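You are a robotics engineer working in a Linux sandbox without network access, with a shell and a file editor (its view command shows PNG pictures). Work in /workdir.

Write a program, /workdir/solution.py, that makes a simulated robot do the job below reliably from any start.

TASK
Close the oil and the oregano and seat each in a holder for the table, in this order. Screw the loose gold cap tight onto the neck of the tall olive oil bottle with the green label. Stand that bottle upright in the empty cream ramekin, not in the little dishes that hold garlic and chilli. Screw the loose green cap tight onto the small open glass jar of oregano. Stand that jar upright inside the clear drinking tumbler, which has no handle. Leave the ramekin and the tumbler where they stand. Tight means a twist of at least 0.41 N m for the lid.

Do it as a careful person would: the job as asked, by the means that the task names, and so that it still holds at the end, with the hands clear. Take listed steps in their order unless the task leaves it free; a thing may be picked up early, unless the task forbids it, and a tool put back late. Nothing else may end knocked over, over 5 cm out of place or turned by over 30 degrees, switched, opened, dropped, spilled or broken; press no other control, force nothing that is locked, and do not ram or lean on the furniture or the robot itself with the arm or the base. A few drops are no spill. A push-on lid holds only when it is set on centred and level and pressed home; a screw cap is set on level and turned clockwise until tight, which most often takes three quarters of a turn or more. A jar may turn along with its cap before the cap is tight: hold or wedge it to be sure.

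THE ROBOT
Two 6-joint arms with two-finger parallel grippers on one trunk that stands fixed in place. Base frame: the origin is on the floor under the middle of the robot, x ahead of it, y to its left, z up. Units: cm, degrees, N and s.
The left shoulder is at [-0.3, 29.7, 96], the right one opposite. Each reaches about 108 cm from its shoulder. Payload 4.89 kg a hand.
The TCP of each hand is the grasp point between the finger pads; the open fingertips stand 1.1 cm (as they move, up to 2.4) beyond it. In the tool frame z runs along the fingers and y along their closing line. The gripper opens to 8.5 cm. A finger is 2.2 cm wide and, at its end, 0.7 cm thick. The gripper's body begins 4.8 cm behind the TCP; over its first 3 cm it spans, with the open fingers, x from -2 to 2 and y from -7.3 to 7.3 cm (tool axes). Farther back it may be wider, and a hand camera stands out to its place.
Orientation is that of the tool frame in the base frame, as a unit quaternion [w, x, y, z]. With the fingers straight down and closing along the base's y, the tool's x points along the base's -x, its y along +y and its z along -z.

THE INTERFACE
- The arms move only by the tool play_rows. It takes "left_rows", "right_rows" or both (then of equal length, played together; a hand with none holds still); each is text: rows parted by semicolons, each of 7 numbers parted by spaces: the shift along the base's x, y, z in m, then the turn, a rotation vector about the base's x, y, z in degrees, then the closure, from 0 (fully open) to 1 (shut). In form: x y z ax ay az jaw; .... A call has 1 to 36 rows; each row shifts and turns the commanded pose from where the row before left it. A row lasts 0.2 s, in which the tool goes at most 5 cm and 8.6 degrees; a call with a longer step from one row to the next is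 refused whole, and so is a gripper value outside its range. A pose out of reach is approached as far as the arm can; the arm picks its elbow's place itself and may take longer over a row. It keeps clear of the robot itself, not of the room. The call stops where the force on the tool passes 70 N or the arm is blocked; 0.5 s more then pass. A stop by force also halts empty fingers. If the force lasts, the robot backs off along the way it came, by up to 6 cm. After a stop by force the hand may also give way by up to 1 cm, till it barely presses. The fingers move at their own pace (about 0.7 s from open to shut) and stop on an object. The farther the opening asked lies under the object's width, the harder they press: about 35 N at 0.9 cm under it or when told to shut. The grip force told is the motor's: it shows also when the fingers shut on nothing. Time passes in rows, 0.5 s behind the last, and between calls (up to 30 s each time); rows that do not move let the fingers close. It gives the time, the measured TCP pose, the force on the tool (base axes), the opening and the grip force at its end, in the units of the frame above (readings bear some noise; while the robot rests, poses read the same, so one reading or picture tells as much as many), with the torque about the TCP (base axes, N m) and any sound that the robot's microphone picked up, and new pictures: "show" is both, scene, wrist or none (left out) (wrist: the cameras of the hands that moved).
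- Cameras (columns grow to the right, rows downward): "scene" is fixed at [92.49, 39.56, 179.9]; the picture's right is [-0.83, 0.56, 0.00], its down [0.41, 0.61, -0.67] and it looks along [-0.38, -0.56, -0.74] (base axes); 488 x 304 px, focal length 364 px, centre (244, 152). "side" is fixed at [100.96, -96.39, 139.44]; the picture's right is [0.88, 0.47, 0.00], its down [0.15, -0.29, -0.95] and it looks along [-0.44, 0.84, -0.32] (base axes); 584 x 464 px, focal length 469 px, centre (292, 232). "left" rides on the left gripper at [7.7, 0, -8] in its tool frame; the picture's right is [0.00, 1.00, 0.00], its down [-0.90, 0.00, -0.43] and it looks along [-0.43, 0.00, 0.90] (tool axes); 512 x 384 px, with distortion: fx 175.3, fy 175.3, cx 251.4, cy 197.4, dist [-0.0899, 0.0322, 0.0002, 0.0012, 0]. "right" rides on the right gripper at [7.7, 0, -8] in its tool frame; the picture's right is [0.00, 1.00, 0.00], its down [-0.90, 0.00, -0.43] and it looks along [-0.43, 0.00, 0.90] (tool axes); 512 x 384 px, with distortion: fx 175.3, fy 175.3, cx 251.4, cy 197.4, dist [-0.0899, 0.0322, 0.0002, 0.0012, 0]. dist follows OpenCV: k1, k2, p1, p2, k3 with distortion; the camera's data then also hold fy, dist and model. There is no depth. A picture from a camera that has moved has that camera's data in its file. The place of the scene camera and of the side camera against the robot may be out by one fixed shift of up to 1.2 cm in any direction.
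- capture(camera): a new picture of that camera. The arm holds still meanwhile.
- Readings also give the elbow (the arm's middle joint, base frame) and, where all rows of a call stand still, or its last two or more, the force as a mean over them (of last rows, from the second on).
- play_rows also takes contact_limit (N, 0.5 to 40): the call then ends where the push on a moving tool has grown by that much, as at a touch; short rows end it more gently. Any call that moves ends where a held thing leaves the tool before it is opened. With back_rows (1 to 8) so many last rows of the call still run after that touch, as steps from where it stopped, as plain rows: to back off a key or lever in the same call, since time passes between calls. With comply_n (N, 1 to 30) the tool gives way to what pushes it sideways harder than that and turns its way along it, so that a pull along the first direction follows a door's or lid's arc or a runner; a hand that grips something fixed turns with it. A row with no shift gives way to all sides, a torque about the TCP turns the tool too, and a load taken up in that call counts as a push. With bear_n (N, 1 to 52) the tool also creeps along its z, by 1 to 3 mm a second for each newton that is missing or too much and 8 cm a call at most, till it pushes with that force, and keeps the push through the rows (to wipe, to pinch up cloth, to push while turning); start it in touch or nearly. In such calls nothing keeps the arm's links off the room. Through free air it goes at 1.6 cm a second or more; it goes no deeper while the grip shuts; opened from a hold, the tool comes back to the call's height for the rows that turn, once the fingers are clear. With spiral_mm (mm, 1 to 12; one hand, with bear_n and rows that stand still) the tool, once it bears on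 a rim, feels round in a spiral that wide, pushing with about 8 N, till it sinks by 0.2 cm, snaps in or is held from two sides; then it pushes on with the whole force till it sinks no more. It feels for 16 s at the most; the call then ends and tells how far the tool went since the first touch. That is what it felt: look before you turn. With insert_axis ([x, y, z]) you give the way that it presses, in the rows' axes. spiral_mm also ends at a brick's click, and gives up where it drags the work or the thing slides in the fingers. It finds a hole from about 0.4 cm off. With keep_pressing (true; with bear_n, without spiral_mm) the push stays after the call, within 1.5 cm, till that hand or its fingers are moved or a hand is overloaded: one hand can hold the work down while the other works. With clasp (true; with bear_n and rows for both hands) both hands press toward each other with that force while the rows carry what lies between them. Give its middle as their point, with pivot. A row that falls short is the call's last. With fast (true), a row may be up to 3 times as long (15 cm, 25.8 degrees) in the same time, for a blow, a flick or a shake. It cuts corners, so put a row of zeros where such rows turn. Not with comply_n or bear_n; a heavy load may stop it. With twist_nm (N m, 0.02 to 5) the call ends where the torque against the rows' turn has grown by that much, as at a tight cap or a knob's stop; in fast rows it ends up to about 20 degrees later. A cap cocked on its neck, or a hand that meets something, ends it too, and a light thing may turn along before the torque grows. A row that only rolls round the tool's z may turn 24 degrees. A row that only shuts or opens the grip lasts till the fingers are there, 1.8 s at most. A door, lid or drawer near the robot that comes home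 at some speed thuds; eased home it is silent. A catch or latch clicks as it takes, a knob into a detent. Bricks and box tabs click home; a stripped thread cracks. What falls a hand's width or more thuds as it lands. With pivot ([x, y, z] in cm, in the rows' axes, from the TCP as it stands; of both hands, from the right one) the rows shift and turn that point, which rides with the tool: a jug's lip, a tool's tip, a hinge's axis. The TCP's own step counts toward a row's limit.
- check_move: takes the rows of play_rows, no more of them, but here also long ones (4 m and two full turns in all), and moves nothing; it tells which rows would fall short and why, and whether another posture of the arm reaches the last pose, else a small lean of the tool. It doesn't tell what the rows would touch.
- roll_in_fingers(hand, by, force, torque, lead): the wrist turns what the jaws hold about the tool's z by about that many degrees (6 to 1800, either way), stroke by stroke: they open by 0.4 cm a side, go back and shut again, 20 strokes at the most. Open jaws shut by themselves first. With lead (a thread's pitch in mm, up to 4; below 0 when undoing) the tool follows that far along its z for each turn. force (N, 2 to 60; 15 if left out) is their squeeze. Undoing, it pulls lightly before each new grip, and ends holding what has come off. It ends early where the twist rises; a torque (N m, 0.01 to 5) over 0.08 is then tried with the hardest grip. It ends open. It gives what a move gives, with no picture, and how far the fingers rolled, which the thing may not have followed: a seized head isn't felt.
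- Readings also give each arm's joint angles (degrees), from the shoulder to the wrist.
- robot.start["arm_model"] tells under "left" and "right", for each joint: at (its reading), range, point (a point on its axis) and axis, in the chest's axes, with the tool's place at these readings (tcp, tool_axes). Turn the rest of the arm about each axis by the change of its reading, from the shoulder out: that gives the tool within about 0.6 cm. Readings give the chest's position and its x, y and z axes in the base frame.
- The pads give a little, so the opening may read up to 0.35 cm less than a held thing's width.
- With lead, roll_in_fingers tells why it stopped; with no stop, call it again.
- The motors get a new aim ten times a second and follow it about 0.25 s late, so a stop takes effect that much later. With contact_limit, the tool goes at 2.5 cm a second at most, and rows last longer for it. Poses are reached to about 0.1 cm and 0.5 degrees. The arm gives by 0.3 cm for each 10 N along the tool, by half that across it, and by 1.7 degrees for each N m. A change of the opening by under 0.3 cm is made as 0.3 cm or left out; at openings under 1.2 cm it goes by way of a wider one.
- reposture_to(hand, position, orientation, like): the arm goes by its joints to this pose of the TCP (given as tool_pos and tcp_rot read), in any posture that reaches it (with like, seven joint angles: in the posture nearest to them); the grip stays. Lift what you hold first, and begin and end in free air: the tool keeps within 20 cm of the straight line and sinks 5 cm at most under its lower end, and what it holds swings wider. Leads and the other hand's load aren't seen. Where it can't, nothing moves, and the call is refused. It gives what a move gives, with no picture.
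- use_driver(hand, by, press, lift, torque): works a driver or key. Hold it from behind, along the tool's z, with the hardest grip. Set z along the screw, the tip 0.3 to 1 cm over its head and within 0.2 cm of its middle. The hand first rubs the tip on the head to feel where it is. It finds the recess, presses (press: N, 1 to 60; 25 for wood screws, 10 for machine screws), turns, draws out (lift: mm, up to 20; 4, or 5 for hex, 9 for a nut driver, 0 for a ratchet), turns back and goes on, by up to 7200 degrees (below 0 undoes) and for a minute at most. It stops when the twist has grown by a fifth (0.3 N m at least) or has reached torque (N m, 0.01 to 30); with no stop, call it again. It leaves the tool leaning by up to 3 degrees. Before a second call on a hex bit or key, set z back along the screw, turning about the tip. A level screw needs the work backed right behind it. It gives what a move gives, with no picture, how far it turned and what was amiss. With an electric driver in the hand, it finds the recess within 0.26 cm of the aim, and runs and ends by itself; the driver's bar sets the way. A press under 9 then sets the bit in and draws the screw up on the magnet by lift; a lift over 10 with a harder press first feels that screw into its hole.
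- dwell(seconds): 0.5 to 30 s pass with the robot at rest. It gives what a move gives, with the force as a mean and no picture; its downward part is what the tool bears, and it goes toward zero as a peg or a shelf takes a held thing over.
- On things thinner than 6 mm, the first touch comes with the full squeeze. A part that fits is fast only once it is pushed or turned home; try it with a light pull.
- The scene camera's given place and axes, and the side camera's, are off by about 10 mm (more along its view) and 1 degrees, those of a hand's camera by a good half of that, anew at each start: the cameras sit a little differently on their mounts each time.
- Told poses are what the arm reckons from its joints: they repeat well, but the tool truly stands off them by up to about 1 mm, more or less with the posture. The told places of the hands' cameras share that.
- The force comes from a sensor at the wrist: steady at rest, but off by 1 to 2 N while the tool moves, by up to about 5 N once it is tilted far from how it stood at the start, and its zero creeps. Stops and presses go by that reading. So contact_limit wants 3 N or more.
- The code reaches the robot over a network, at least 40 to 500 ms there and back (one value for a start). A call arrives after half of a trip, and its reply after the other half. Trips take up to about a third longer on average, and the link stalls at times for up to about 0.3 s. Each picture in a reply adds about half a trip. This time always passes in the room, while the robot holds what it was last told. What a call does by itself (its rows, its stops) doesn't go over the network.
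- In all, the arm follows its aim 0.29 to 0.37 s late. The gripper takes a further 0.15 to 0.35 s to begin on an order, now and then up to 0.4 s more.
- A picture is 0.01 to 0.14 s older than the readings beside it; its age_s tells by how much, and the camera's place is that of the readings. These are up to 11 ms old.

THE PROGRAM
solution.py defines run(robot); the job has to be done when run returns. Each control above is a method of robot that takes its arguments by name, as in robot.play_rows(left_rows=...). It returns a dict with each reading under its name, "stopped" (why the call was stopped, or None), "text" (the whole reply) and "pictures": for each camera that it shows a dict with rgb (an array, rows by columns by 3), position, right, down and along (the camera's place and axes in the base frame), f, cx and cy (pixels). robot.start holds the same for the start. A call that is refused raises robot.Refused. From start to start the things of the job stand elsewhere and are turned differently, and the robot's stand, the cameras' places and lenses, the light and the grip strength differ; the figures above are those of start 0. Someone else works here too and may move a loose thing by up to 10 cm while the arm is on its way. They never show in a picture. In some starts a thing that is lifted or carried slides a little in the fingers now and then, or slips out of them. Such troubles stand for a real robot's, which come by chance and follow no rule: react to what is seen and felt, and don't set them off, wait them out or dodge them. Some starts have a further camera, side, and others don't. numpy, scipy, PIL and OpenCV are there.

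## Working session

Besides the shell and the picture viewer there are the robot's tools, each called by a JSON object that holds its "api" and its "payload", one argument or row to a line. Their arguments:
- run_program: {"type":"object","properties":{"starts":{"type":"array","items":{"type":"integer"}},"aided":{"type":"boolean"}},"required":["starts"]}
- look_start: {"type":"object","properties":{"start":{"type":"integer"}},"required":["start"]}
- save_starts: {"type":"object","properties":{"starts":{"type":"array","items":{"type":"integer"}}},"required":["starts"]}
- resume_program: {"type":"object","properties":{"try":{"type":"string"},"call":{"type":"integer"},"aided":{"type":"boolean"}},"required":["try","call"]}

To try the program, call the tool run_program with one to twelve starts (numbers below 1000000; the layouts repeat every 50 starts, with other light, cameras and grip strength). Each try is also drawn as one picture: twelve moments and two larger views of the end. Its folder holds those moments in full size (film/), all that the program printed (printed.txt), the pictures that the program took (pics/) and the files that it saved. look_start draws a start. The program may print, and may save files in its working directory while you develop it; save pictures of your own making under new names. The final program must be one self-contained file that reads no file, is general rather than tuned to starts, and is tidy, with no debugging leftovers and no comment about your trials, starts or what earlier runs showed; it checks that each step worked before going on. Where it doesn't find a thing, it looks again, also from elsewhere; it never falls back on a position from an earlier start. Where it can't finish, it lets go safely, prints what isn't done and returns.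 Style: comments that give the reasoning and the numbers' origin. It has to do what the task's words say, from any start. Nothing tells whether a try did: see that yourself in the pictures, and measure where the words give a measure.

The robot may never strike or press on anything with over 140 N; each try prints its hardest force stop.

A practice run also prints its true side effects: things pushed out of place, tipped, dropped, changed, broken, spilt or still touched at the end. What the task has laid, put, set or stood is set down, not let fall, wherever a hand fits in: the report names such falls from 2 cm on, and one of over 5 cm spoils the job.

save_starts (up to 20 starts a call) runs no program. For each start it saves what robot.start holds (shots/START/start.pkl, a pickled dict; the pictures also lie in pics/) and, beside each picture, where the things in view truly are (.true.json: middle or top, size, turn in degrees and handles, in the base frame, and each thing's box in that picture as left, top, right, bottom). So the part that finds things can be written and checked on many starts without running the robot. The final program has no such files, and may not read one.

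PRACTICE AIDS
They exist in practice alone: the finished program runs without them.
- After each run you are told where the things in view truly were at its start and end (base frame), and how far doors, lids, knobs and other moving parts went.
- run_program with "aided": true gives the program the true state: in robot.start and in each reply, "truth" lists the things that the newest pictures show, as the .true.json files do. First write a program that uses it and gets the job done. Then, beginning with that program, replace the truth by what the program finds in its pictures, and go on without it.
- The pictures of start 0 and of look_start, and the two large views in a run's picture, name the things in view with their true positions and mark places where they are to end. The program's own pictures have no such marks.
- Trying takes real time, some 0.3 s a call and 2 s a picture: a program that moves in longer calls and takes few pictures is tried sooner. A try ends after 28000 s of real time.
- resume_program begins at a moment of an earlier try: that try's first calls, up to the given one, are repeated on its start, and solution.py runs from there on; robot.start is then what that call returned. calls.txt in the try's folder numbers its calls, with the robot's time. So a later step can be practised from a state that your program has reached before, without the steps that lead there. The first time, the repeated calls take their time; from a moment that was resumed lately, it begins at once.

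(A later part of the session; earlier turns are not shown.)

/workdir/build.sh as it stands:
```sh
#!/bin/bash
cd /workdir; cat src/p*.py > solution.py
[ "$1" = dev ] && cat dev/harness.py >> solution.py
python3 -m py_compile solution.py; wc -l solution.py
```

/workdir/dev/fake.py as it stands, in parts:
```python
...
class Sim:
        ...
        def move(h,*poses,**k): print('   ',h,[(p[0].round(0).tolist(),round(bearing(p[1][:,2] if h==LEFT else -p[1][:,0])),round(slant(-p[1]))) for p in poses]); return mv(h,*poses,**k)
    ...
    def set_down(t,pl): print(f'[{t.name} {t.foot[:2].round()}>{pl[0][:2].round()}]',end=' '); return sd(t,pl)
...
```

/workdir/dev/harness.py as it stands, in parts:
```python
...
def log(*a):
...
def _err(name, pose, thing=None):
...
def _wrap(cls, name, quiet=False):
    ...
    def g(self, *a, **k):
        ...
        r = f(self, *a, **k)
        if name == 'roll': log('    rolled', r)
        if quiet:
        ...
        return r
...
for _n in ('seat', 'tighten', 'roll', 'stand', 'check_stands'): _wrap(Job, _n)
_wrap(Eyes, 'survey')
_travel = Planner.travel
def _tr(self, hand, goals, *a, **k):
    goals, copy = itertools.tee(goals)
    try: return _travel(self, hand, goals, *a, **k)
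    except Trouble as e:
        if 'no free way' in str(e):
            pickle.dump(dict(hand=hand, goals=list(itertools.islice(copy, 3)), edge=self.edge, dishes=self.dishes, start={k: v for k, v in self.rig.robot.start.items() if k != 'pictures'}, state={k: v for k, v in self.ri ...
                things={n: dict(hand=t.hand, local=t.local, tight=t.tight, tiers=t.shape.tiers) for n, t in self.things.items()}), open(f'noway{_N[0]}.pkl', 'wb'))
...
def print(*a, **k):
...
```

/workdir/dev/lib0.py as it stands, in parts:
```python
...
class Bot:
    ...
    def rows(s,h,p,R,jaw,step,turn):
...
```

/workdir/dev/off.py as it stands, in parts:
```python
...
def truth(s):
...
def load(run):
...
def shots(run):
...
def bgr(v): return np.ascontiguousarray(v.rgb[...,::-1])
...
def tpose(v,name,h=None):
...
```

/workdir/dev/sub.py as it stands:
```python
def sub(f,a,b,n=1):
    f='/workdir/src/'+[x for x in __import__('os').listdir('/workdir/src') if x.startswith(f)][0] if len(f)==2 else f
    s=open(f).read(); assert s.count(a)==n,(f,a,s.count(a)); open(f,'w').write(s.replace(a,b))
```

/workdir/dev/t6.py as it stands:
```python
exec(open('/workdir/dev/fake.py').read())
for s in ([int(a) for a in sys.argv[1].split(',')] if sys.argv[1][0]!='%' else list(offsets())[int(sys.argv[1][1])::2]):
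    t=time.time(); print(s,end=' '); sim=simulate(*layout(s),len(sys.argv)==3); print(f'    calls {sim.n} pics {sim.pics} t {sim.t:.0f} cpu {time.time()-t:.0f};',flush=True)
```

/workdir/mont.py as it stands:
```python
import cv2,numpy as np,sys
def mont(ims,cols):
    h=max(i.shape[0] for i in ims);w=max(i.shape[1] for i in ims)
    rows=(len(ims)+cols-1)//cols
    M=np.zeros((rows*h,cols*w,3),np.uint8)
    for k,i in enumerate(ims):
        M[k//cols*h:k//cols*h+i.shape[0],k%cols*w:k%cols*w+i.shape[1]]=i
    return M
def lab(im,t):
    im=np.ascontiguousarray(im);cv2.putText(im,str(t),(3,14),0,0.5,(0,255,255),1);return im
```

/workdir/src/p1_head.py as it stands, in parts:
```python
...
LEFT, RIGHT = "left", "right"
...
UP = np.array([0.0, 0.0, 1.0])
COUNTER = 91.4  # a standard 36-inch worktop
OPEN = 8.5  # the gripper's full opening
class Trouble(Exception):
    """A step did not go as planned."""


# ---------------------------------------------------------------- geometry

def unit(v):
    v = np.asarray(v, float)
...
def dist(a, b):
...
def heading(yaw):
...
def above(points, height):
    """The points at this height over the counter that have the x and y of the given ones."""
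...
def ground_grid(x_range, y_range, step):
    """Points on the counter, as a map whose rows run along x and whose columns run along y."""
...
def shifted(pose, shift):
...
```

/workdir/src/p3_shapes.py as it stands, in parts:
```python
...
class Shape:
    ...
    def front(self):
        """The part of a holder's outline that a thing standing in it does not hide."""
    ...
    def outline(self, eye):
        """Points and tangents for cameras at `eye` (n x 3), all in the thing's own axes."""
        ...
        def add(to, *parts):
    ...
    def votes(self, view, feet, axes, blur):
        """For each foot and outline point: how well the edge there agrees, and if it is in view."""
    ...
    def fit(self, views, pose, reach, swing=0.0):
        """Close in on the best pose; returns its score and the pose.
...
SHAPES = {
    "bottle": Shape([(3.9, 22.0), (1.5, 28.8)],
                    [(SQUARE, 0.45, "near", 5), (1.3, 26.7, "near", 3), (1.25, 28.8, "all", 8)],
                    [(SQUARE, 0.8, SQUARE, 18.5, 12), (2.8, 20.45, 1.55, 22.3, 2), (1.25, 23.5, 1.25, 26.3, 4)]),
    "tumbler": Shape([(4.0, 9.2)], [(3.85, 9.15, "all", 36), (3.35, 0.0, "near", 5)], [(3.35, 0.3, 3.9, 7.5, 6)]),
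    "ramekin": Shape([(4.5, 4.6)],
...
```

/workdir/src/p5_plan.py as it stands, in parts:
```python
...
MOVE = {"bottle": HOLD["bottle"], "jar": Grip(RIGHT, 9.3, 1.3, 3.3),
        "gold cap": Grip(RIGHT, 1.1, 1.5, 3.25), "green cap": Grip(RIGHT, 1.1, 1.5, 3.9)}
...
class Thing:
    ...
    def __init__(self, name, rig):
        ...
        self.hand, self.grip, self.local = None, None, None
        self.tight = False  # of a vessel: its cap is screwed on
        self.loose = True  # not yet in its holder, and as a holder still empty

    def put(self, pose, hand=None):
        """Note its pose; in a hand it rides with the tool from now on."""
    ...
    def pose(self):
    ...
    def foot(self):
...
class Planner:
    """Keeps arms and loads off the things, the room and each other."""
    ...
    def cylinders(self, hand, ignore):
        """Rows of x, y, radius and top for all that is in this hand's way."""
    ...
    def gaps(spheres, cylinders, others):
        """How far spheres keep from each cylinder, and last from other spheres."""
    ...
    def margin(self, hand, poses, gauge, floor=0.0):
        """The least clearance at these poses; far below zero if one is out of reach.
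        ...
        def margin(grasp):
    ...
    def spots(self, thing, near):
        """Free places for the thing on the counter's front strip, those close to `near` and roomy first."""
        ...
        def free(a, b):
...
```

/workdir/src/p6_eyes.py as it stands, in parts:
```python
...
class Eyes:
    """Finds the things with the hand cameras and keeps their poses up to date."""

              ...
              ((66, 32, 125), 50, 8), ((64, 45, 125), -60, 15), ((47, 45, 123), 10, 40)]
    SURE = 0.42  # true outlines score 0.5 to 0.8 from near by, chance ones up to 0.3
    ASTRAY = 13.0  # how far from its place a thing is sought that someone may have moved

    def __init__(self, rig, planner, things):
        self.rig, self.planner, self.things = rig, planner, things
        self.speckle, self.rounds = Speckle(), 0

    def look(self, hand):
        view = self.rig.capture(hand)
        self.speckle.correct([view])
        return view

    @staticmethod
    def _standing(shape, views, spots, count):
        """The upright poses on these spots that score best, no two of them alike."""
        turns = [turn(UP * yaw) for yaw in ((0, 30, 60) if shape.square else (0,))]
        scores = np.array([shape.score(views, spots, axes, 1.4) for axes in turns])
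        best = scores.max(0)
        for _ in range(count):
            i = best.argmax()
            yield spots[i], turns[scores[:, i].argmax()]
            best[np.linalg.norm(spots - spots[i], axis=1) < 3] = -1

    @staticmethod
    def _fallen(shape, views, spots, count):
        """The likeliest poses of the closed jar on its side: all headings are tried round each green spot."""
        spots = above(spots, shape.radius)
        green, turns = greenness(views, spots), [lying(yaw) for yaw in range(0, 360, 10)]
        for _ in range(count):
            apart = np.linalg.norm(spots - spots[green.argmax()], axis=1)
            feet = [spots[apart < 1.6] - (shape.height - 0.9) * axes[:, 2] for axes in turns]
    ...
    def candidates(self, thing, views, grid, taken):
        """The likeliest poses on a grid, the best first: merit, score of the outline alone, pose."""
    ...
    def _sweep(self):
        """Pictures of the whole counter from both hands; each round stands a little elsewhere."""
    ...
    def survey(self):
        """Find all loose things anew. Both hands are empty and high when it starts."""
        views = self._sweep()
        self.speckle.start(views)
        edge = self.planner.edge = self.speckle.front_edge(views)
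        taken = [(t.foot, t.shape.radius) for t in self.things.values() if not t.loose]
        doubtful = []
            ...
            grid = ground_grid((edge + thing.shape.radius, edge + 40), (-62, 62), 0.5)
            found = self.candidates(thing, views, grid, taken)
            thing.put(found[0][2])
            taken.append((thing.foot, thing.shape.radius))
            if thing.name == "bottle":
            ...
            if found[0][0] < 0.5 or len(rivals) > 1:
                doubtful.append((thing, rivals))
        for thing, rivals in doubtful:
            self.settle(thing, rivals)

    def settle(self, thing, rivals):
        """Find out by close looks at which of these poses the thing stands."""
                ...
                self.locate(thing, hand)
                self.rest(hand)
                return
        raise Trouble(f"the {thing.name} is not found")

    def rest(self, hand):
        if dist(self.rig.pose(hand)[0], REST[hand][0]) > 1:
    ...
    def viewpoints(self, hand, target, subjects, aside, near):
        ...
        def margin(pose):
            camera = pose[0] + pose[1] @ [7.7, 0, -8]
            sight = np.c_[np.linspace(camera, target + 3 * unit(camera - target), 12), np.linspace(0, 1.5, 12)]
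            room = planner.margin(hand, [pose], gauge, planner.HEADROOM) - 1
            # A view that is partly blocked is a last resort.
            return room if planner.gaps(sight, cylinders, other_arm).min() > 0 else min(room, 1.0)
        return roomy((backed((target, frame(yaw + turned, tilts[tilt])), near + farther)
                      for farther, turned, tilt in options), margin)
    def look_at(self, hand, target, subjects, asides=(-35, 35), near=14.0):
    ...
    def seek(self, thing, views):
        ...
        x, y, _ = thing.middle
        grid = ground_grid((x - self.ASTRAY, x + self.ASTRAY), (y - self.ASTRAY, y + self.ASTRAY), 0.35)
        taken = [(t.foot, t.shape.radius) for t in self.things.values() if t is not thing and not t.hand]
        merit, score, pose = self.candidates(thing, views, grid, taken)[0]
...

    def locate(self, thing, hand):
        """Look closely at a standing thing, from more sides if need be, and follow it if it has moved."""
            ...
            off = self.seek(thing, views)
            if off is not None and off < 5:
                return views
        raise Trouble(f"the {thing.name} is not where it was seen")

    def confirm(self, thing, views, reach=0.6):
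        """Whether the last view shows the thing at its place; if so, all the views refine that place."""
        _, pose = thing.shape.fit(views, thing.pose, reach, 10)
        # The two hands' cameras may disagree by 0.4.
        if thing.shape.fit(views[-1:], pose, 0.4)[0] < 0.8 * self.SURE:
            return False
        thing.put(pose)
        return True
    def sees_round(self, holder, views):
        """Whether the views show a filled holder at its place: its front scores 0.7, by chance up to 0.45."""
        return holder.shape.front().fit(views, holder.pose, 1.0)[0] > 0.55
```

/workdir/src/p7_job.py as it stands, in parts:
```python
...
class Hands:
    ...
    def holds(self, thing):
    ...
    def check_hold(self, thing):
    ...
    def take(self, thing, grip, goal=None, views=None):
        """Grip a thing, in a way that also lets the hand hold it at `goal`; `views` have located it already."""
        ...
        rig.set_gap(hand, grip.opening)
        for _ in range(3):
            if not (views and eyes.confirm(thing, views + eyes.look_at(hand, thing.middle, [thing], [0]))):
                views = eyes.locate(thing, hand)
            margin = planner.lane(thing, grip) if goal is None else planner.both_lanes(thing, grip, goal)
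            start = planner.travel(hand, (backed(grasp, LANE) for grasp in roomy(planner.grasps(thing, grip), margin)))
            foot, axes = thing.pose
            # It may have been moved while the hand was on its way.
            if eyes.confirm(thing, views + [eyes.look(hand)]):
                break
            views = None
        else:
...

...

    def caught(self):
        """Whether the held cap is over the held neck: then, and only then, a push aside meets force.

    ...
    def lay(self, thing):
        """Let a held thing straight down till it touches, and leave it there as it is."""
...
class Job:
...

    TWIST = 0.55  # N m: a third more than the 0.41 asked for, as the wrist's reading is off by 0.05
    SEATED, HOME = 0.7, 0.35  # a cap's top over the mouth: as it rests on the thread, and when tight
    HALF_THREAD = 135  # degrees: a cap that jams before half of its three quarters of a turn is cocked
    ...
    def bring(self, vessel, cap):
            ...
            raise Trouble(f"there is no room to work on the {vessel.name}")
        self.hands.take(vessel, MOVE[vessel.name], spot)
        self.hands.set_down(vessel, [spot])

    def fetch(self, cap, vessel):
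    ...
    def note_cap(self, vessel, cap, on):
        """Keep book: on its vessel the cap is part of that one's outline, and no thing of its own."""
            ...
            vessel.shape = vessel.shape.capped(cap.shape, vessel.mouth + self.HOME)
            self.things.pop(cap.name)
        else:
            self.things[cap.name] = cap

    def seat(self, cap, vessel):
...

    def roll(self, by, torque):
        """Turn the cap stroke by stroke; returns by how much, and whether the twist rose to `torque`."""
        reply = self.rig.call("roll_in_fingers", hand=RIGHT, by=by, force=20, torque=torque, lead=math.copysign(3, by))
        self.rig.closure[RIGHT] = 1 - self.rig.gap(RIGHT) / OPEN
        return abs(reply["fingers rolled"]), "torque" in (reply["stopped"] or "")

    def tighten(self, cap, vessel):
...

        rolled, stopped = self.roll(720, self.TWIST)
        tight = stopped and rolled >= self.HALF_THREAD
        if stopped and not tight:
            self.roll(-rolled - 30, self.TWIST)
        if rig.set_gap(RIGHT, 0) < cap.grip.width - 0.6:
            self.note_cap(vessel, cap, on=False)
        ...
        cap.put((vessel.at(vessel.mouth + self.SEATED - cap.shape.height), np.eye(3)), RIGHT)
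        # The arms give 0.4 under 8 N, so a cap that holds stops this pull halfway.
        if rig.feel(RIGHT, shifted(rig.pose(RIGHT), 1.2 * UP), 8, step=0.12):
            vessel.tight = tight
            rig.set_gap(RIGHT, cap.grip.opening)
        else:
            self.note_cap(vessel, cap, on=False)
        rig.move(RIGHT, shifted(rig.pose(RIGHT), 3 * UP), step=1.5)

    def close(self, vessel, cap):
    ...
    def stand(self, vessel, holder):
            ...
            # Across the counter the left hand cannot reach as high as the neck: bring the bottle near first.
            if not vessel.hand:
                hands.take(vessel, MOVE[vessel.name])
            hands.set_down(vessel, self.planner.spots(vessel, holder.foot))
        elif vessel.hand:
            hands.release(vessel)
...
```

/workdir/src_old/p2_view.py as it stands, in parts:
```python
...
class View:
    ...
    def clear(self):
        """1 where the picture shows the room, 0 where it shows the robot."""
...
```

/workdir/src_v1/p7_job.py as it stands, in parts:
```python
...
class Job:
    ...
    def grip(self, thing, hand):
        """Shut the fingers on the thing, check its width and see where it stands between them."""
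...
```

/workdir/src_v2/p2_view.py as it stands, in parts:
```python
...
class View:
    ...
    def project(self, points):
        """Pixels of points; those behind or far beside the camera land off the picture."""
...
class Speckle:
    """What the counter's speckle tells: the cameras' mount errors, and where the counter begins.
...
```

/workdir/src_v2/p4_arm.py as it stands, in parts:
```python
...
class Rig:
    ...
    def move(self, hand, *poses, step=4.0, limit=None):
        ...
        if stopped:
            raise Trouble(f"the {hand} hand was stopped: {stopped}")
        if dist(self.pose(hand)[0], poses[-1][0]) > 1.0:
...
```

View /workdir/runs/019_start32/film.png

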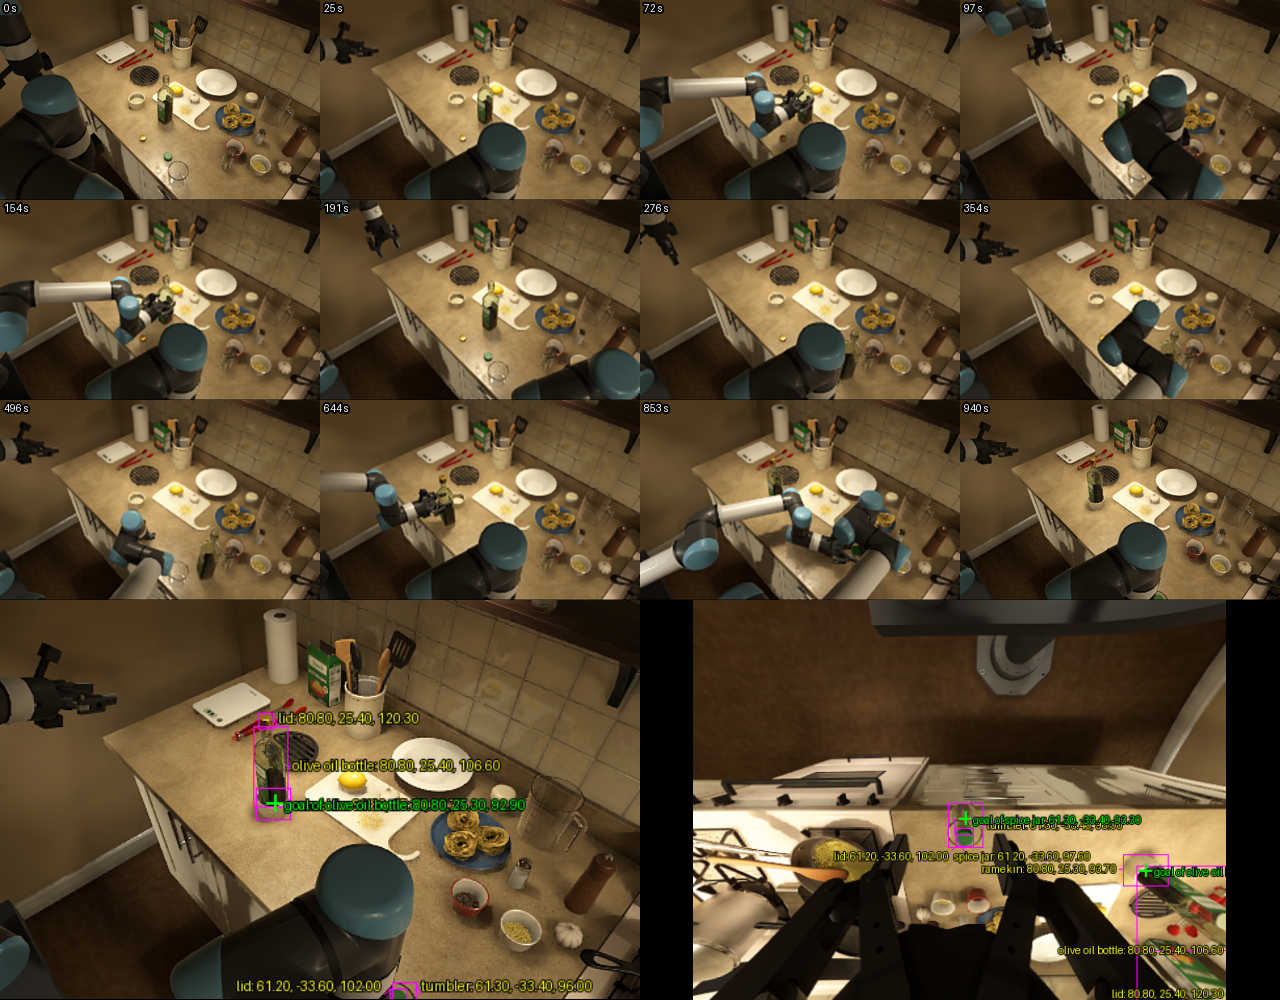

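```bash
cd /workdir; cat > dev/t13.py <<'EOF'
exec(open('/workdir/dev/off.py').read())
rng=np.random.default_rng(0); rows=[]
for r in sorted(glob.glob('/workdir/runs/019_start*'))[int(sys.argv[1])::2]:
    V=shots(r.split('/')[-1])
    for k,v in enumerate(V):
        if k<12 or k>70: continue
        T={n:t for n,t in v.truth.items() if t['tilt']<3 and abs(t['foot_top_z'][0]-COUNTER)<0.15}
        for n in T:
            sh=SHAPES[n]; pose=tpose(v,n); mid=pose[0]+UP*sh.height/2
            d=dist(mid,v.place)
            if d>70: continue
            def ev(pose):
                a,seen=sh.votes(v,pose[0][None],pose[1],0.7)
                return seen.mean(), sh.fit([v],pose,0.4)[0]
            seen,s=ev((pose[0]+np.r_[rng.normal(0,.1,2),0],pose[1]))
            # hidden by others
            sight=np.c_[np.linspace(v.place,mid,24),np.zeros(24)]
            cyl=np.reshape([(*t['centre'][:2],rad,t['foot_top_z'][0]+top) for m,t in v.truth.items() if m!=n for rad,top in SHAPES[m].tiers],(-1,4))
            g=Planner.gaps(sight,cyl,v.other_arm).min()
            seen2,s2=ev((pose[0]+heading(rng.uniform(0,360))*rng.uniform(4,10),pose[1]))
            rows.append((r[-7:],k,n,d,seen,g,s,seen2,s2,v.hand))
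pickle.dump(rows,open(f'/workdir/v/t13_{sys.argv[1]}.pkl','wb'))
EOF
(python3 dev/t13.py 0 & python3 dev/t13.py 1; wait); python3 - <<'EOF'
import pickle,numpy as np
R=pickle.load(open('/workdir/v/t13_0.pkl','rb'))+pickle.load(open('/workdir/v/t13_1.pkl','rb'))
for n in ('bottle','tumbler','ramekin','jar','gold cap','green cap'):
  for lo,hi in ((0,30),(30,45),(45,70)):
    a=np.array([r[6] for r in R if r[2]==n and lo<=r[3]<hi and r[4]>0.6 and r[5]>0.5]); b=np.array([r[8] for r in R if r[2]==n and lo<=r[3]<hi and r[7]>0.6])
    if len(a): print(f'{n:10s}',lo,hi,len(a),'true',np.percentile(a,[0,3,10,50]).round(2),'away',np.percentile(b,[50,90,97,100]).round(2))
print([ (r[1],round(r[3]),round(r[4],2),round(r[6],2)) for r in R if r[0]=='start32' and r[2]=='tumbler'][-10:])
EOF
```

```text
bottle     0 30 59 true [0.6  0.64 0.68 0.73] away [0.15 0.28 0.4  0.77]
bottle     30 45 7 true [0.56 0.57 0.59 0.66] away [0.09 0.25 0.28 0.3 ]
bottle     45 70 11 true [0.46 0.47 0.48 0.51] away [0.1  0.26 0.37 0.41]
tumbler    0 30 65 true [0.51 0.61 0.7  0.84] away [0.12 0.24 0.28 0.4 ]
tumbler    30 45 62 true [0.33 0.43 0.52 0.75] away [0.12 0.26 0.3  0.38]
tumbler    45 70 53 true [0.16 0.25 0.32 0.49] away [0.1  0.25 0.34 0.37]
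ramekin    0 30 3 true [0.84 0.84 0.85 0.85] away [-0.03  0.11  0.13  0.14]
ramekin    30 45 44 true [0.64 0.68 0.71 0.79] away [0.08 0.22 0.34 0.52]
ramekin    45 70 44 true [0.25 0.31 0.38 0.68] away [0.05 0.18 0.21 0.41]
jar        0 30 79 true [0.29 0.4  0.45 0.61] away [0.11 0.23 0.32 0.44]
jar        30 45 47 true [0.24 0.26 0.33 0.46] away [0.13 0.33 0.43 0.74]
jar        45 70 69 true [0.06 0.16 0.22 0.36] away [0.1  0.19 0.3  0.36]
gold cap   0 30 32 true [0.77 0.79 0.82 0.85] away [0.09 0.23 0.38 0.41]
gold cap   30 45 16 true [0.63 0.67 0.73 0.8 ] away [0.06 0.17 0.28 0.38]
gold cap   45 70 15 true [0.63 0.64 0.65 0.74] away [0.06 0.09 0.19 0.25]
green cap  0 30 75 true [0.63 0.82 0.87 0.9 ] away [0.1  0.2  0.31 0.56]
green cap  30 45 38 true [0.74 0.74 0.77 0.83] away [0.1  0.21 0.31 0.46]
green cap  45 70 38 true [0.45 0.47 0.61 0.74] away [0.07 0.22 0.3  0.33]
[(60, 49, np.float32(1.0), 0.6), (62, 47, np.float32(1.0), 0.49), (63, 34, np.float32(0.0), 0.0), (64, 48, np.float32(0.77), 0.49), (65, 41, np.float32(0.19), 0.17), (66, 30, np.float32(0.0), 0.0), (67, 52, np.float32(0.12), 0.05), (68, 37, np.float32(0.0), 0.0), (69, 45, np.float32(0.83), 0.68), (70, 29, np.float32(0.88), 0.68)]
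```

```bash
cd /workdir; cat > dev/t14.py <<'EOF'
exec(open('/workdir/dev/off.py').read())
V=shots('019_start32'); sh=SHAPES['tumbler']; pose=(above([65.1,-20.5],0),np.eye(3))
ims=[]
for k in range(121,128):
    v=V[k]; a,seen=sh.votes(v,pose[0][None],pose[1],0.7)
    print(k,v.hand,v.pose[0],round(dist(v.place,pose[0]+4*UP)),round(seen.mean(),2),round(sh.fit([v],pose,0.4)[0],2))
    im=bgr(v).copy(); pts,_=sh.outline(((v.place-pose[0])@pose[1])[None])
    for p in v.project(pts[0]+pose[0]): cv2.circle(im,tuple(int(x) for x in p),1,(255,0,255),-1)
    ims.append(im)
cv2.imwrite('/workdir/v/a.png',np.vstack([np.hstack(ims[1:3]),np.hstack(ims[3:5])]))
EOF
python3 dev/t14.py
```

```text
121 right [ 79.72 -23.57 109.86] 22 0.43 0.91
122 right [ 80.64 -27.62 109.98] 27 1.0 0.79
123 right [ 66.4   -9.61 105.81] 23 1.0 0.13
124 right [ 68.35 -13.23 105.84] 17 1.0 0.14
125 right [ 69.99 -10.28 102.92] 20 1.0 0.1
126 left [ 68.96 -16.5  105.88] 22 0.38 0.24
127 left [ 78.5  -16.68  98.36] 18 0.15 0.14
```

View /workdir/v/a.png

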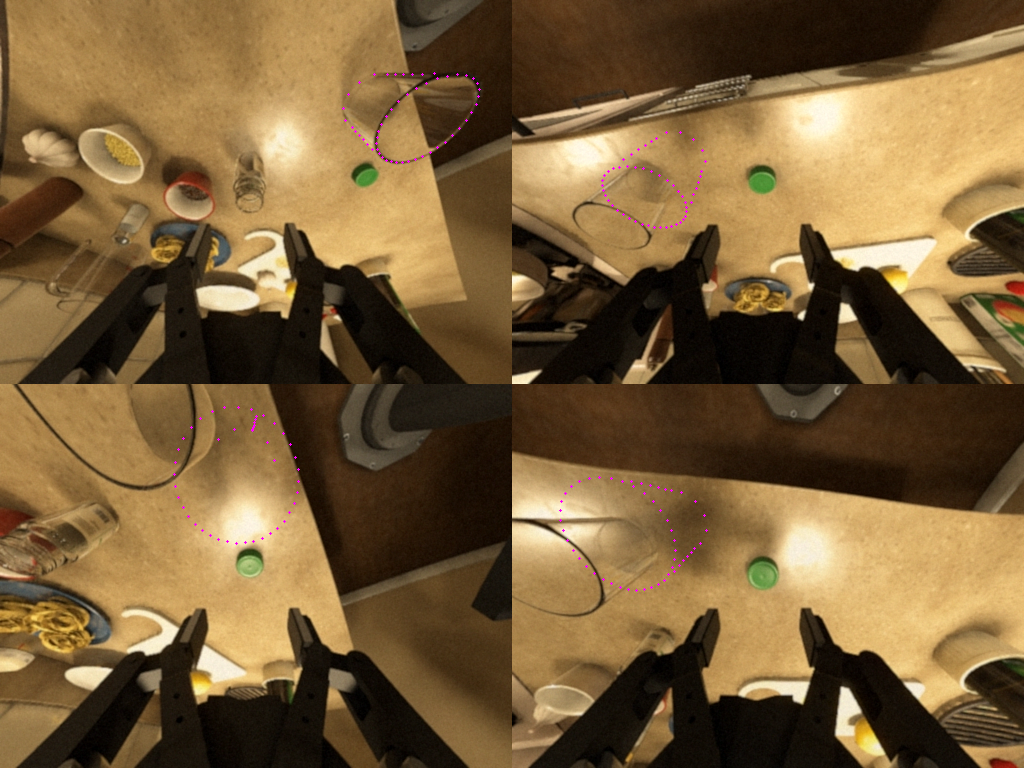

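```bash
cd /workdir; grep -B8 -A8 "not seen upright" runs/019_start13/log.txt | cut -c1-200; echo; awk '$1<440' runs/019_start32/log.txt | grep -v "candidates" | cut -c1-210 | head -60
```

```text
 341.3     shut_on bottle  [80.08 27.38 91.4 ] err [0.08 0.08 0.  ] tilt 0.0/0 yaw -4 gap 2.67 
 346.2     carry bottle  [74.71 38.83 97.93] err [ 0.03  0.02 -0.07] tilt 0.1/0 yaw -4 gap 2.67 F [-2.0, -5.2, -8.7] T [0.01, -0.39, 0.78]
 351.2     lower bottle -0.01763836164145971 [74.89 38.85 92.18] err [ 0.06  0.03 -0.02] tilt 0.2/0 yaw -4 gap 2.67 F [-1.7, -5.2, -5.2] T [0.01, -0.37, 0.75]
 351.2     insert bottle  [74.89 38.85 92.18] err [ 0.06  0.03 -0.02] tilt 0.2/0 yaw -4 gap 2.67 F [-1.7, -5.2, -5.2] T [0.01, -0.37, 0.75]
 351.2 > release bottle 0.8 (call 114)
 359.5 > check_stands bottle ramekin (call 117)
 365.6     confirm bottle [27] score 0.62 True [74.8 38.8 92.2] err [-0.   0.1  0. ] tilt 0.0/0 yaw -6  
 365.6     sees_round ramekin [26, 27] score 0.55 False [74.72 38.82 91.4 ] err [-0.18  0.12  0.  ] tilt 0.0/0  
 365.6 PRINT Trouble in standing the bottle in the ramekin: the bottle is not seen upright in the ramekin.
 365.6 > let_go (call 121)
 369.0 > check_stands bottle ramekin (call 122)
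 375.1     confirm bottle [29] score 0.63 True [74.8 38.8 92.2] err [-0.   0.1  0. ] tilt 0.0/0 yaw -5  
 375.1     sees_round ramekin [28, 29] score 0.56 True [74.72 38.82 91.4 ] err [-0.18  0.12  0.  ] tilt 0.0/0  
 375.1 > let_go (call 126)
 378.5 > survey (call 127)
 411.3     candidates tumbler survey 0.69 0.69 [ 69.9 -18.5] | 0.25 0.25 [ 68.3 -57.8] err [0.06 0.04 0.  ] tilt 0.0/0
 411.3     candidates green cap survey 0.68 0.68 [70.  -5.1] | 0.05 0.29 [ 90.4 -50.7] err [-0.03 -0.06  0.  ] tilt 0.0/0 (old)

  47.0 > take bottle [ 75.6 -23.5  91.4] (call 25)
  59.0     confirm bottle [16] score 0.72 True [84.02  6.76 91.4 ] err [0.02 0.06 0.  ] tilt 0.0/0 yaw 0  
  69.7     shut_on bottle  [84.02  6.77 91.4 ] err [0.02 0.07 0.  ] tilt 0.0/0 yaw 0 gap 6.12 
  69.7 > set_down bottle (call 37)
  73.1   call 39 play_rows STOP stopped in row 1 (left hand): the force on the tool changed by as much as was asked; the commanded pose now li
  73.1 PRINT Trouble in screwing the gold cap onto the bottle: the left hand was stopped: stopped in row 1 (left hand): the force on the tool changed by as much as was asked; the commanded pose now lies on the 
  73.1 > let_go (call 39)
  73.1 > lay bottle (call 39)
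  74.2   call 40 play_rows STOP stopped in row 3 (left hand): the force on the tool changed by as much as was asked; the commanded pose now li
  74.2 > release bottle (call 40)
  82.5 > survey (call 43)
 134.2 > take bottle [ 74.3 -32.5  91.4] (call 69)
 146.5     confirm bottle [33] score 0.76 True [83.8   6.56 91.4 ] err [-0.1   0.06  0.  ] tilt 0.0/0 yaw 7  
 159.1     shut_on bottle  [83.8   6.55 91.4 ] err [-0.1   0.05  0.  ] tilt 0.0/0 yaw 5 gap 6.33 
 159.1 > set_down bottle (call 82)
 163.3   call 84 play_rows STOP stopped in row 3 (left hand): the force on the tool changed by as much as was asked; the commanded pose now li
 163.3 PRINT Trouble in screwing the gold cap onto the bottle: the left hand was stopped: stopped in row 3 (left hand): the force on the tool changed by as much as was asked; the commanded pose now lies on the 
 163.3 > let_go (call 84)
 163.3 > lay bottle (call 84)
 164.3   call 85 play_rows STOP stopped in row 2 (left hand): the force on the tool changed by as much as was asked; the commanded pose now li
 164.3 > release bottle (call 85)
 172.6 > survey (call 88)
 223.7 > take bottle [ 74.3 -32.5  91.4] (call 114)
 235.7     confirm bottle [50] score 0.75 True [82.88  2.26 91.4 ] err [-0.02  0.06  0.  ] tilt 0.0/0 yaw 1  
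 247.8     shut_on bottle  [82.88  2.25 91.4 ] err [-0.02  0.05  0.  ] tilt 0.0/0 yaw 1 gap 6.12 
 247.8 > set_down bottle (call 127)
 261.7   call 129 play_rows STOP stopped in row 13 (left hand): the force on the tool changed by as much as was asked; the commanded pose now l
 261.7 PRINT Trouble in screwing the gold cap onto the bottle: the left hand was stopped: stopped in row 13 (left hand): the force on the tool changed by as much as was asked; the commanded pose now lies on the
 261.7 > let_go (call 129)
 261.7 > lay bottle (call 129)
 262.5   call 130 play_rows STOP stopped in row 1 (left hand): the force on the tool changed by as much as was asked; the commanded pose now li
 262.5 > release bottle (call 130)
 271.8 > survey (call 133)
 384.5 PRINT Trouble in screwing the gold cap onto the bottle: the jar is not found.
 384.5 > let_go (call 196)
 390.2 > survey (call 197)
```

```bash
cd /workdir; grep -h "sees_round" runs/01*/log.txt | awk '{for(i=1;i<=NF;i++) if($i=="score") print $3, $(i+1), $(i+2)}' | sort | awk '{printf "%s %s%s; ", substr($1,1,1), $2, ($3=="True"?"":"F")}'; echo; echo; grep -h -B1 "sees_round" runs/01*/log.txt | grep confirm | awk '{for(i=1;i<=NF;i++) if($i=="score") print $3, $(i+1), $(i+2)}' | sort | awk '{printf "%s %s%s; ", substr($1,1,1), $2, ($3=="True"?"":"F")}'; echo; grep -h "confirm" runs/019*/log.txt | grep False | cut -c1-160
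```

```text
r 0.55F; r 0.56; r 0.60; r 0.62; r 0.62; r 0.63; r 0.68; r 0.68; r 0.70; r 0.71; r 0.72; r 0.72; r 0.73; r 0.73; r 0.74; r 0.74; r 0.74; r 0.76; r 0.78; r 0.80; r 0.81; r 0.82; r 0.83; r 0.84; t 0.73; t 0.74; t 0.76; t 0.76; t 0.77; t 0.78; t 0.78; t 0.79; t 0.80; t 0.80; t 0.80; t 0.82; t 0.82; t 0.82; t 0.82; t 0.83; t 0.83; t 0.84; t 0.84; t 0.84; t 0.86; 

b 0.56; b 0.57; b 0.58; b 0.58; b 0.60; b 0.60; b 0.61; b 0.61; b 0.61; b 0.62; b 0.62; b 0.62; b 0.63; b 0.64; b 0.65; b 0.65; b 0.65; b 0.65; b 0.65; b 0.66; b 0.67; b 0.69; b 0.70; b 0.71; j 0.54; j 0.55; j 0.57; j 0.58; j 0.58; j 0.58; j 0.59; j 0.60; j 0.60; j 0.60; j 0.60; j 0.61; j 0.61; j 0.61; j 0.62; j 0.62; j 0.62; j 0.62; j 0.63; j 0.63; j 0.66; 
```

```bash
cd /workdir; rm -rf src_v3; cp -r src src_v3; python3 - <<'EOF'
exec(open('/workdir/dev/sub.py').read())
# --- watch
sub('p6', '''        self.speckle, self.rounds = Speckle(), 0

    def look(self, hand):
        view = self.rig.capture(hand)
        self.speckle.correct([view])
        return view
''', '''        self.speckle, self.rounds = Speckle(), 0
        self.missed = set()  # the names of things that a picture should have shown, but did not

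    def unblocked(self, camera, target, cylinders, other_arm):
        """Whether a narrow cone from the camera to just before the target is free."""
        sight = np.c_[np.linspace(camera, target + 3 * unit(camera - target), 12), np.linspace(0, 1.5, 12)]
        return self.planner.gaps(sight, cylinders, other_arm).min() > 0

    def look(self, hand):
        """Take a picture, and check the places of all loose things that stand in plain view of it."""
        view = self.rig.capture(hand)
        self.speckle.correct([view])
        for thing in self.things.values():
            # Beyond 40, one picture shows too little of glass.
            if not thing.loose or thing.hand or dist(view.place, thing.middle) > 40:
                continue
            if (thing.shape.votes(view, thing.foot[None], thing.pose[1], 0.7)[1].mean() > 0.6 and
                    self.unblocked(view.place, thing.middle, self.planner.cylinders(None, [thing]), view.other_arm)):
                score = thing.shape.fit([view], thing.pose, 0.4)[0]
                if score < self.CHANCE:
                    self.missed.add(thing.name)
                elif score > self.SURE:
                    self.missed.discard(thing.name)
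        return view
''')
sub('p6', '''    SURE = 0.42  # true outlines score 0.5 to 0.8 from near by, chance ones up to 0.3
''', '''    CHANCE, SURE = 0.3, 0.42  # chance outlines score up to 0.3, true ones 0.5 to 0.8 from near by
''')
sub('p6', '''            camera = pose[0] + pose[1] @ [7.7, 0, -8]
            sight = np.c_[np.linspace(camera, target + 3 * unit(camera - target), 12), np.linspace(0, 1.5, 12)]
            room = planner.margin(hand, [pose], gauge, planner.HEADROOM) - 1
            # A view that is partly blocked is a last resort.
            return room if planner.gaps(sight, cylinders, other_arm).min() > 0 else min(room, 1.0)
''', '''            camera = pose[0] + pose[1] @ [7.7, 0, -8]
            room = planner.margin(hand, [pose], gauge, planner.HEADROOM) - 1
            # A view that is partly blocked is a last resort.
            return room if self.unblocked(camera, target, cylinders, other_arm) else min(room, 1.0)
''')
sub('p6', '''        grid = ground_grid((x - self.ASTRAY, x + self.ASTRAY), (y - self.ASTRAY, y + self.ASTRAY), 0.35)
''', '''        front = max(x - self.ASTRAY, self.planner.edge)
        grid = ground_grid((front, front + 2 * self.ASTRAY), (y - self.ASTRAY, y + self.ASTRAY), 0.35)
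''')
sub('p6', '''            if off is not None and off < 5:
                return views
        raise Trouble(f"the {thing.name} is not where it was seen")
''', '''            if off is not None and off < 5:
                self.missed.discard(thing.name)
                return views
        raise Trouble(f"the {thing.name} is not where it was seen")

    def follow(self, hand):
        """Find the things that were missed: someone may have moved them into the hands' way."""
        for thing in [t for t in self.things.values() if t.name in self.missed and t.loose and not t.hand]:
            self.locate(thing, hand)
        self.missed.clear()
''')
# --- survey: the place known so far comes first
sub('p6', '''            found = self.candidates(thing, views, grid, taken)
            thing.put(found[0][2])
''', '''            found, last = self.candidates(thing, views, grid, taken), [thing.pose] if thing.local else []
            thing.put(found[0][2])
''')
sub('p6', '''                doubtful.append((thing, rivals))
        for thing, rivals in doubtful:
            self.settle(thing, rivals)
''', '''                # One that hardly shows may be hidden by a neighbour, and still be where it was left.
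                doubtful.append((thing, last + rivals))
        for thing, rivals in doubtful:
            self.settle(thing, rivals)
''')
sub('p6', '''        views = self._sweep()
        self.speckle.start(views)
''', '''        views = self._sweep()
        self.speckle.start(views)
        self.missed.clear()
''')
sub('p6', '''                self.rest(hand)
                return
        raise Trouble(f"the {thing.name} is not found")
''', '''                self.rest(hand)
                return
        thing.put(rivals[0])
        raise Trouble(f"the {thing.name} is not found")
''')
sub('p6', '''its front scores 0.7, by chance up to 0.45."""
        return holder.shape.front().fit(views, holder.pose, 1.0)[0] > 0.55''', '''its front scores 0.55 to 0.85."""
        return holder.shape.front().fit(views, holder.pose, 1.0)[0] > 0.48  # by chance, up to 0.45''')
sub('p7', '''        for _ in range(3):
            if not (views and eyes.confirm(thing, views + eyes.look_at(hand, thing.middle, [thing], [0]))):
                views = eyes.locate(thing, hand)
''', '''        for again in range(3):
            if not (views and eyes.confirm(thing, views + eyes.look_at(hand, thing.middle, [thing], [0]))):
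                views = eyes.locate(thing, hand)
            eyes.follow(hand)
''')
sub('p7', '''            # It may have been moved while the hand was on its way.
            if eyes.confirm(thing, views + [eyes.look(hand)]):
                break
''', '''            # It may have been moved while the hand was on its way, and so may a neighbour.
            if eyes.confirm(thing, views + [eyes.look(hand)]) and (again or not eyes.missed - {thing.name}):
                break
''')
# --- a stopped carry
sub('p1', '''    """A step did not go as planned."""
''', '''    """A step did not go as planned."""


class Stopped(Trouble):
    """A move through free air was stopped by force."""
''')
sub('p4', '''            raise Trouble(f"the {hand} hand was stopped: {stopped}")''', '''            raise Stopped(f"the {hand} hand was stopped: {stopped}")''')
sub('p7', '''    def caught(self):
''', '''    def shift(self, vessel, places):
        """Move a standing vessel to one of these places; one that slides down on the way is taken anew."""
        for _ in range(5):
            if not vessel.hand:
                self.take(vessel, MOVE[vessel.name], places[0])
            try:
                return self.set_down(vessel, places)
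            except Stopped:
                self.check_hold(vessel)
                self.lay(vessel)
        raise Trouble(f"the {vessel.name} is stopped again and again")

    def caught(self):
''')
sub('p7', '''        self.hands.take(vessel, MOVE[vessel.name], spot)
        self.hands.set_down(vessel, [spot])
''', '''        self.hands.shift(vessel, [spot])
''')
sub('p7', '''            if not vessel.hand:
                hands.take(vessel, MOVE[vessel.name])
            hands.set_down(vessel, self.planner.spots(vessel, holder.foot))
''', '''            hands.shift(vessel, self.planner.spots(vessel, holder.foot))
''')
# --- tightening
sub('p7', '''    TWIST = 0.55  # N m: a third more than the 0.41 asked for, as the wrist's reading is off by 0.05
''', '''    TWIST = 0.62  # N m: half as much again as the 0.41 asked for, as the wrist's reading is off by up to 0.1
''')
sub('p7', '''        rolled, stopped = self.roll(720, self.TWIST)
        tight = stopped and rolled >= self.HALF_THREAD
        if stopped and not tight:
            self.roll(-rolled - 30, self.TWIST)
''', '''        stopped = self.roll(cap, 720)
        tight = stopped and cap.screwed >= self.HALF_THREAD
        if stopped and not tight:
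            self.roll(cap, -cap.screwed - 30)
''')
sub('p7', '''        # The arms give 0.4 under 8 N, so a cap that holds stops this pull halfway.
        if rig.feel(RIGHT, shifted(rig.pose(RIGHT), 1.2 * UP), 8, step=0.12):
            vessel.tight = tight
            rig.set_gap(RIGHT, cap.grip.opening)
        else:
            self.note_cap(vessel, cap, on=False)
        rig.move(RIGHT, shifted(rig.pose(RIGHT), 3 * UP), step=1.5)
''', '''        # The arms give 0.4 under 8 N, and the pads can slide 1.6 up the cap: only a free cap comes along for 3.
        grasp = rig.pose(RIGHT)
        if rig.feel(RIGHT, shifted(grasp, 3 * UP), 8, step=0.12) or not self.hands.holds(cap):
            vessel.tight = tight
            rig.feel(RIGHT, grasp, 8, step=0.2)  # in case the vessel has been lifted
            rig.set_gap(RIGHT, cap.grip.opening)
        else:
            self.note_cap(vessel, cap, on=False)
        rig.move(RIGHT, shifted(grasp, 3 * UP), step=1.5)
''')
sub('p7', '''    def roll(self, by, torque):
        """Turn the cap stroke by stroke; returns by how much, and whether the twist rose to `torque`."""
        reply = self.rig.call("roll_in_fingers", hand=RIGHT, by=by, force=20, torque=torque, lead=math.copysign(3, by))
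        self.rig.closure[RIGHT] = 1 - self.rig.gap(RIGHT) / OPEN
        return abs(reply["fingers rolled"]), "torque" in (reply["stopped"] or "")
''', '''    def roll(self, cap, by):
        """Turn the cap clockwise, stroke by stroke, on a thread of 3 mm; returns whether the twist stopped it."""
        reply = self.rig.call("roll_in_fingers", hand=RIGHT, by=by, force=20, torque=self.TWIST, lead=math.copysign(3, by))
        self.rig.closure[RIGHT] = 1 - self.rig.gap(RIGHT) / OPEN
        cap.screwed = max(cap.screwed + math.copysign(reply["fingers rolled"], by), 0)
        return "torque" in (reply["stopped"] or "")
''')
sub('p7', '''            self.things.pop(cap.name)
        else:
''', '''            self.things.pop(cap.name)
            cap.screwed = 0
        else:
''')
sub('p5', '''        self.tight = False  # of a vessel: its cap is screwed on
''', '''        self.screwed = 0.0  # of a cap: by how many degrees it has been turned on
        self.tight = False  # of a vessel: its cap is screwed on
''')
sub('dev/harness.py' and '/workdir/dev/harness.py', '''        if name == 'roll': log('    rolled', r)''', '''        if name == 'roll': log('    rolled', r, things[0].screwed)''')
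sub('/workdir/dev/harness.py', '''_wrap(Eyes, 'survey')
''', '''_wrap(Eyes, 'survey')
_look = Eyes.look
def _lk(self, hand):
    before = set(self.missed); v = _look(self, hand)
    if self.missed - before: log('    missed', self.missed - before, [v.number], *[_err(n, self.things[n].pose) for n in self.missed - before])
    return v
Eyes.look = _lk
''')
EOF
grep -n "_getframe" dev/harness.py | cut -c1-100; cat dev/fake.py | head -70; cat plan_all.sh; ./build.sh dev
```

```text
24:    if sys._getframe(3).f_code.co_name == 'caught': log('       side force', rep['right_force'])
25:    if rep['stopped'] and not (sys._getframe(3).f_code.co_name == 'lower' and 'force on the tool 
exec(open('/workdir/dev/off.py').read())
ST=pickle.load(open('/workdir/shots/0/start.pkl','rb'))
class FakeRobot:
    class Refused(Exception): pass
    start=ST
def offsets():
    O={}
    for s in range(40):
        if os.path.exists(f'/workdir/v/off{s}.pkl'): O[s]=pickle.load(open(f'/workdir/v/off{s}.pkl','rb'))
    return O
def layout(s,off=None):
    T=truth(s); off=offsets()[s] if off is None else off
    L={n:(above(T[n],0),turn(UP*T[n][2]) if n=='bottle' else np.eye(3)) for n in T}
    L['gold cap']=(above(off+[63,0],0),np.eye(3)); L['green cap']=(above(off+[65,-15],0),np.eye(3))
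    return L,55+off[0],[above(off+[89.5,-45],0),above(off+[88.5,-33],0)]
class Sim:
    """kinematic stand-in: poses follow the rows; fingers stop on known widths"""
    class Refused(Exception): pass
    def __init__(s):
        s.start=dict(ST); s.arms={h:Arm(ST,h) for h in (LEFT,RIGHT)}; s.q={h:s.arms[h].zero.copy() for h in s.arms}
        s.pose={h:s.arms[h].chain(s.q[h])[0] for h in s.arms}; s.gap={LEFT:8.5,RIGHT:8.5}; s.t=0;s.n=0;s.pics=0;s.job=None;s.start.update(s.rep())
    def rep(s,stopped=None,**k):
        r={'stopped':stopped,**k}; s.n+=1
        for h in s.arms:
            x,y,z,w=Rotation.from_matrix(s.pose[h][1]).as_quat()
            r.update({h+'_tool_pos':s.pose[h][0],h+'_tcp_rot':[w,x,y,z],h+'_joint angles':np.insert(s.q[h],2,0),h+'_finger_gap':s.gap[h],h+'_force':[0,0,0],h+'_wrist_torque':[0,0,0],h+'_gripper_force':0})
        return r
    def play_rows(s,contact_limit=None,**k):
        for h in s.arms:
            if h+'_rows' not in k: continue
            rows=np.array([[float(v) for v in r.split()] for r in k[h+'_rows'].split(';')]); assert len(rows)<=36
            s.t+=.2*len(rows)+.5
            held=[t for t in s.job.things.values() if t.hand==h]
            for r in rows:
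                assert np.linalg.norm(r[:3])<=.05 and np.linalg.norm(r[3:6])<=8.6,r
                p=(s.pose[h][0]+100*r[:3],turn(r[3:6])@s.pose[h][1]); q=s.arms[h].solve(p,s.q[h])
                if q is None: return s.rep('out of reach')
                s.pose[h],s.q[h]=p,q; s.gap[h]=8.5*(1-r[6])
                for t in [t for ts in s.job.sets for t in ts]:
                    if t.name not in s.job.things and s.job.things[{'gold cap':'bottle','green cap':'jar'}[t.name]].tight: continue
                    if t.hand==h: s.gap[h]=max(s.gap[h],t.grip.width)
                    elif t.local:
                        for g in [RAISE] if lies(t.pose[1]) else [D[t.name] for D in ((HOLD,HOIST) if t.tight else (HOLD,MOVE)) if t.name in D]:
                            if g.hand==h and dist(t.at(g.height),p[0])<(4 if g is RAISE else 2.5): s.gap[h]=max(s.gap[h],g.width)
                if contact_limit==8: return s.rep('touch')
                if contact_limit==4 and held:
                    f=held[0].pose_with(p)[0]; z=0
                    for t in s.job.things.values():
                        if t is not held[0] and dist(t.foot[:2],f[:2])<.5: z={'ramekin':.8,'tumbler':1.2,'bottle':27.5,'jar':8.9}[t.name]
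                    if r[2]<0 and f[2]<COUNTER+z+.15+2.15*lies(held[0].pose_with(p)[1]) or r[2]>0: return s.rep('touch')
        return s.rep()
    def reposture_to(s,hand,position,orientation,like):
        s.q[hand]=np.array(like)[Arm.JOINTS]; s.pose[hand]=s.arms[hand].chain(s.q[hand])[0]; return s.rep()
    def roll_in_fingers(s,**k): return s.rep('torque',**{'fingers rolled':260})
def simulate(L,edge,D,verbose=False,prep=None):
    sim=Sim(); job=Job(sim); sim.job=job; E=job.eyes
    def look(h): sim.pics+=1
    job.rig.capture=look;E.look=look
    def survey():
        E._sweep(); job.planner.edge=edge; job.planner.dishes=D
        for n,t in job.things.items():
            if t.local is None: t.put(L[n])
    E.survey=survey;E.seek=lambda t,v:0.;E.confirm=lambda t,v,r=0:True;E.sees_round=lambda t,v:True;job.hands.caught=lambda:True
    Shape.fit=lambda s,views,pose,*a,**k:(1,pose)
    if verbose:
        mv=job.rig.move
        def move(h,*poses,**k): print('   ',h,[(p[0].round(0).tolist(),round(bearing(p[1][:,2] if h==LEFT else -p[1][:,0])),round(slant(-p[1]))) for p in poses]); return mv(h,*poses,**k)
        job.rig.move=move
    sd=job.hands.set_down
    def set_down(t,pl): print(f'[{t.name} {t.foot[:2].round()}>{pl[0][:2].round()}]',end=' '); return sd(t,pl)
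#!/bin/bash
cd /workdir
(python dev/t6.py %0 > v/t0.txt 2>&1 &  python dev/t6.py %1 > v/t1.txt 2>&1; wait); cat v/t0.txt v/t1.txt | sed 's/Both are closed and stand in their holders./OK/; s/Not done.*//' | tr -d '\n' | sed 's/cpu [0-9]*;/&\n/g' | cut -c1-300
1775 solution.py
```

```bash
cd /workdir; (./plan_all.sh > v/plan_all.txt 2>&1 &) ; echo started
```

```text
started
```

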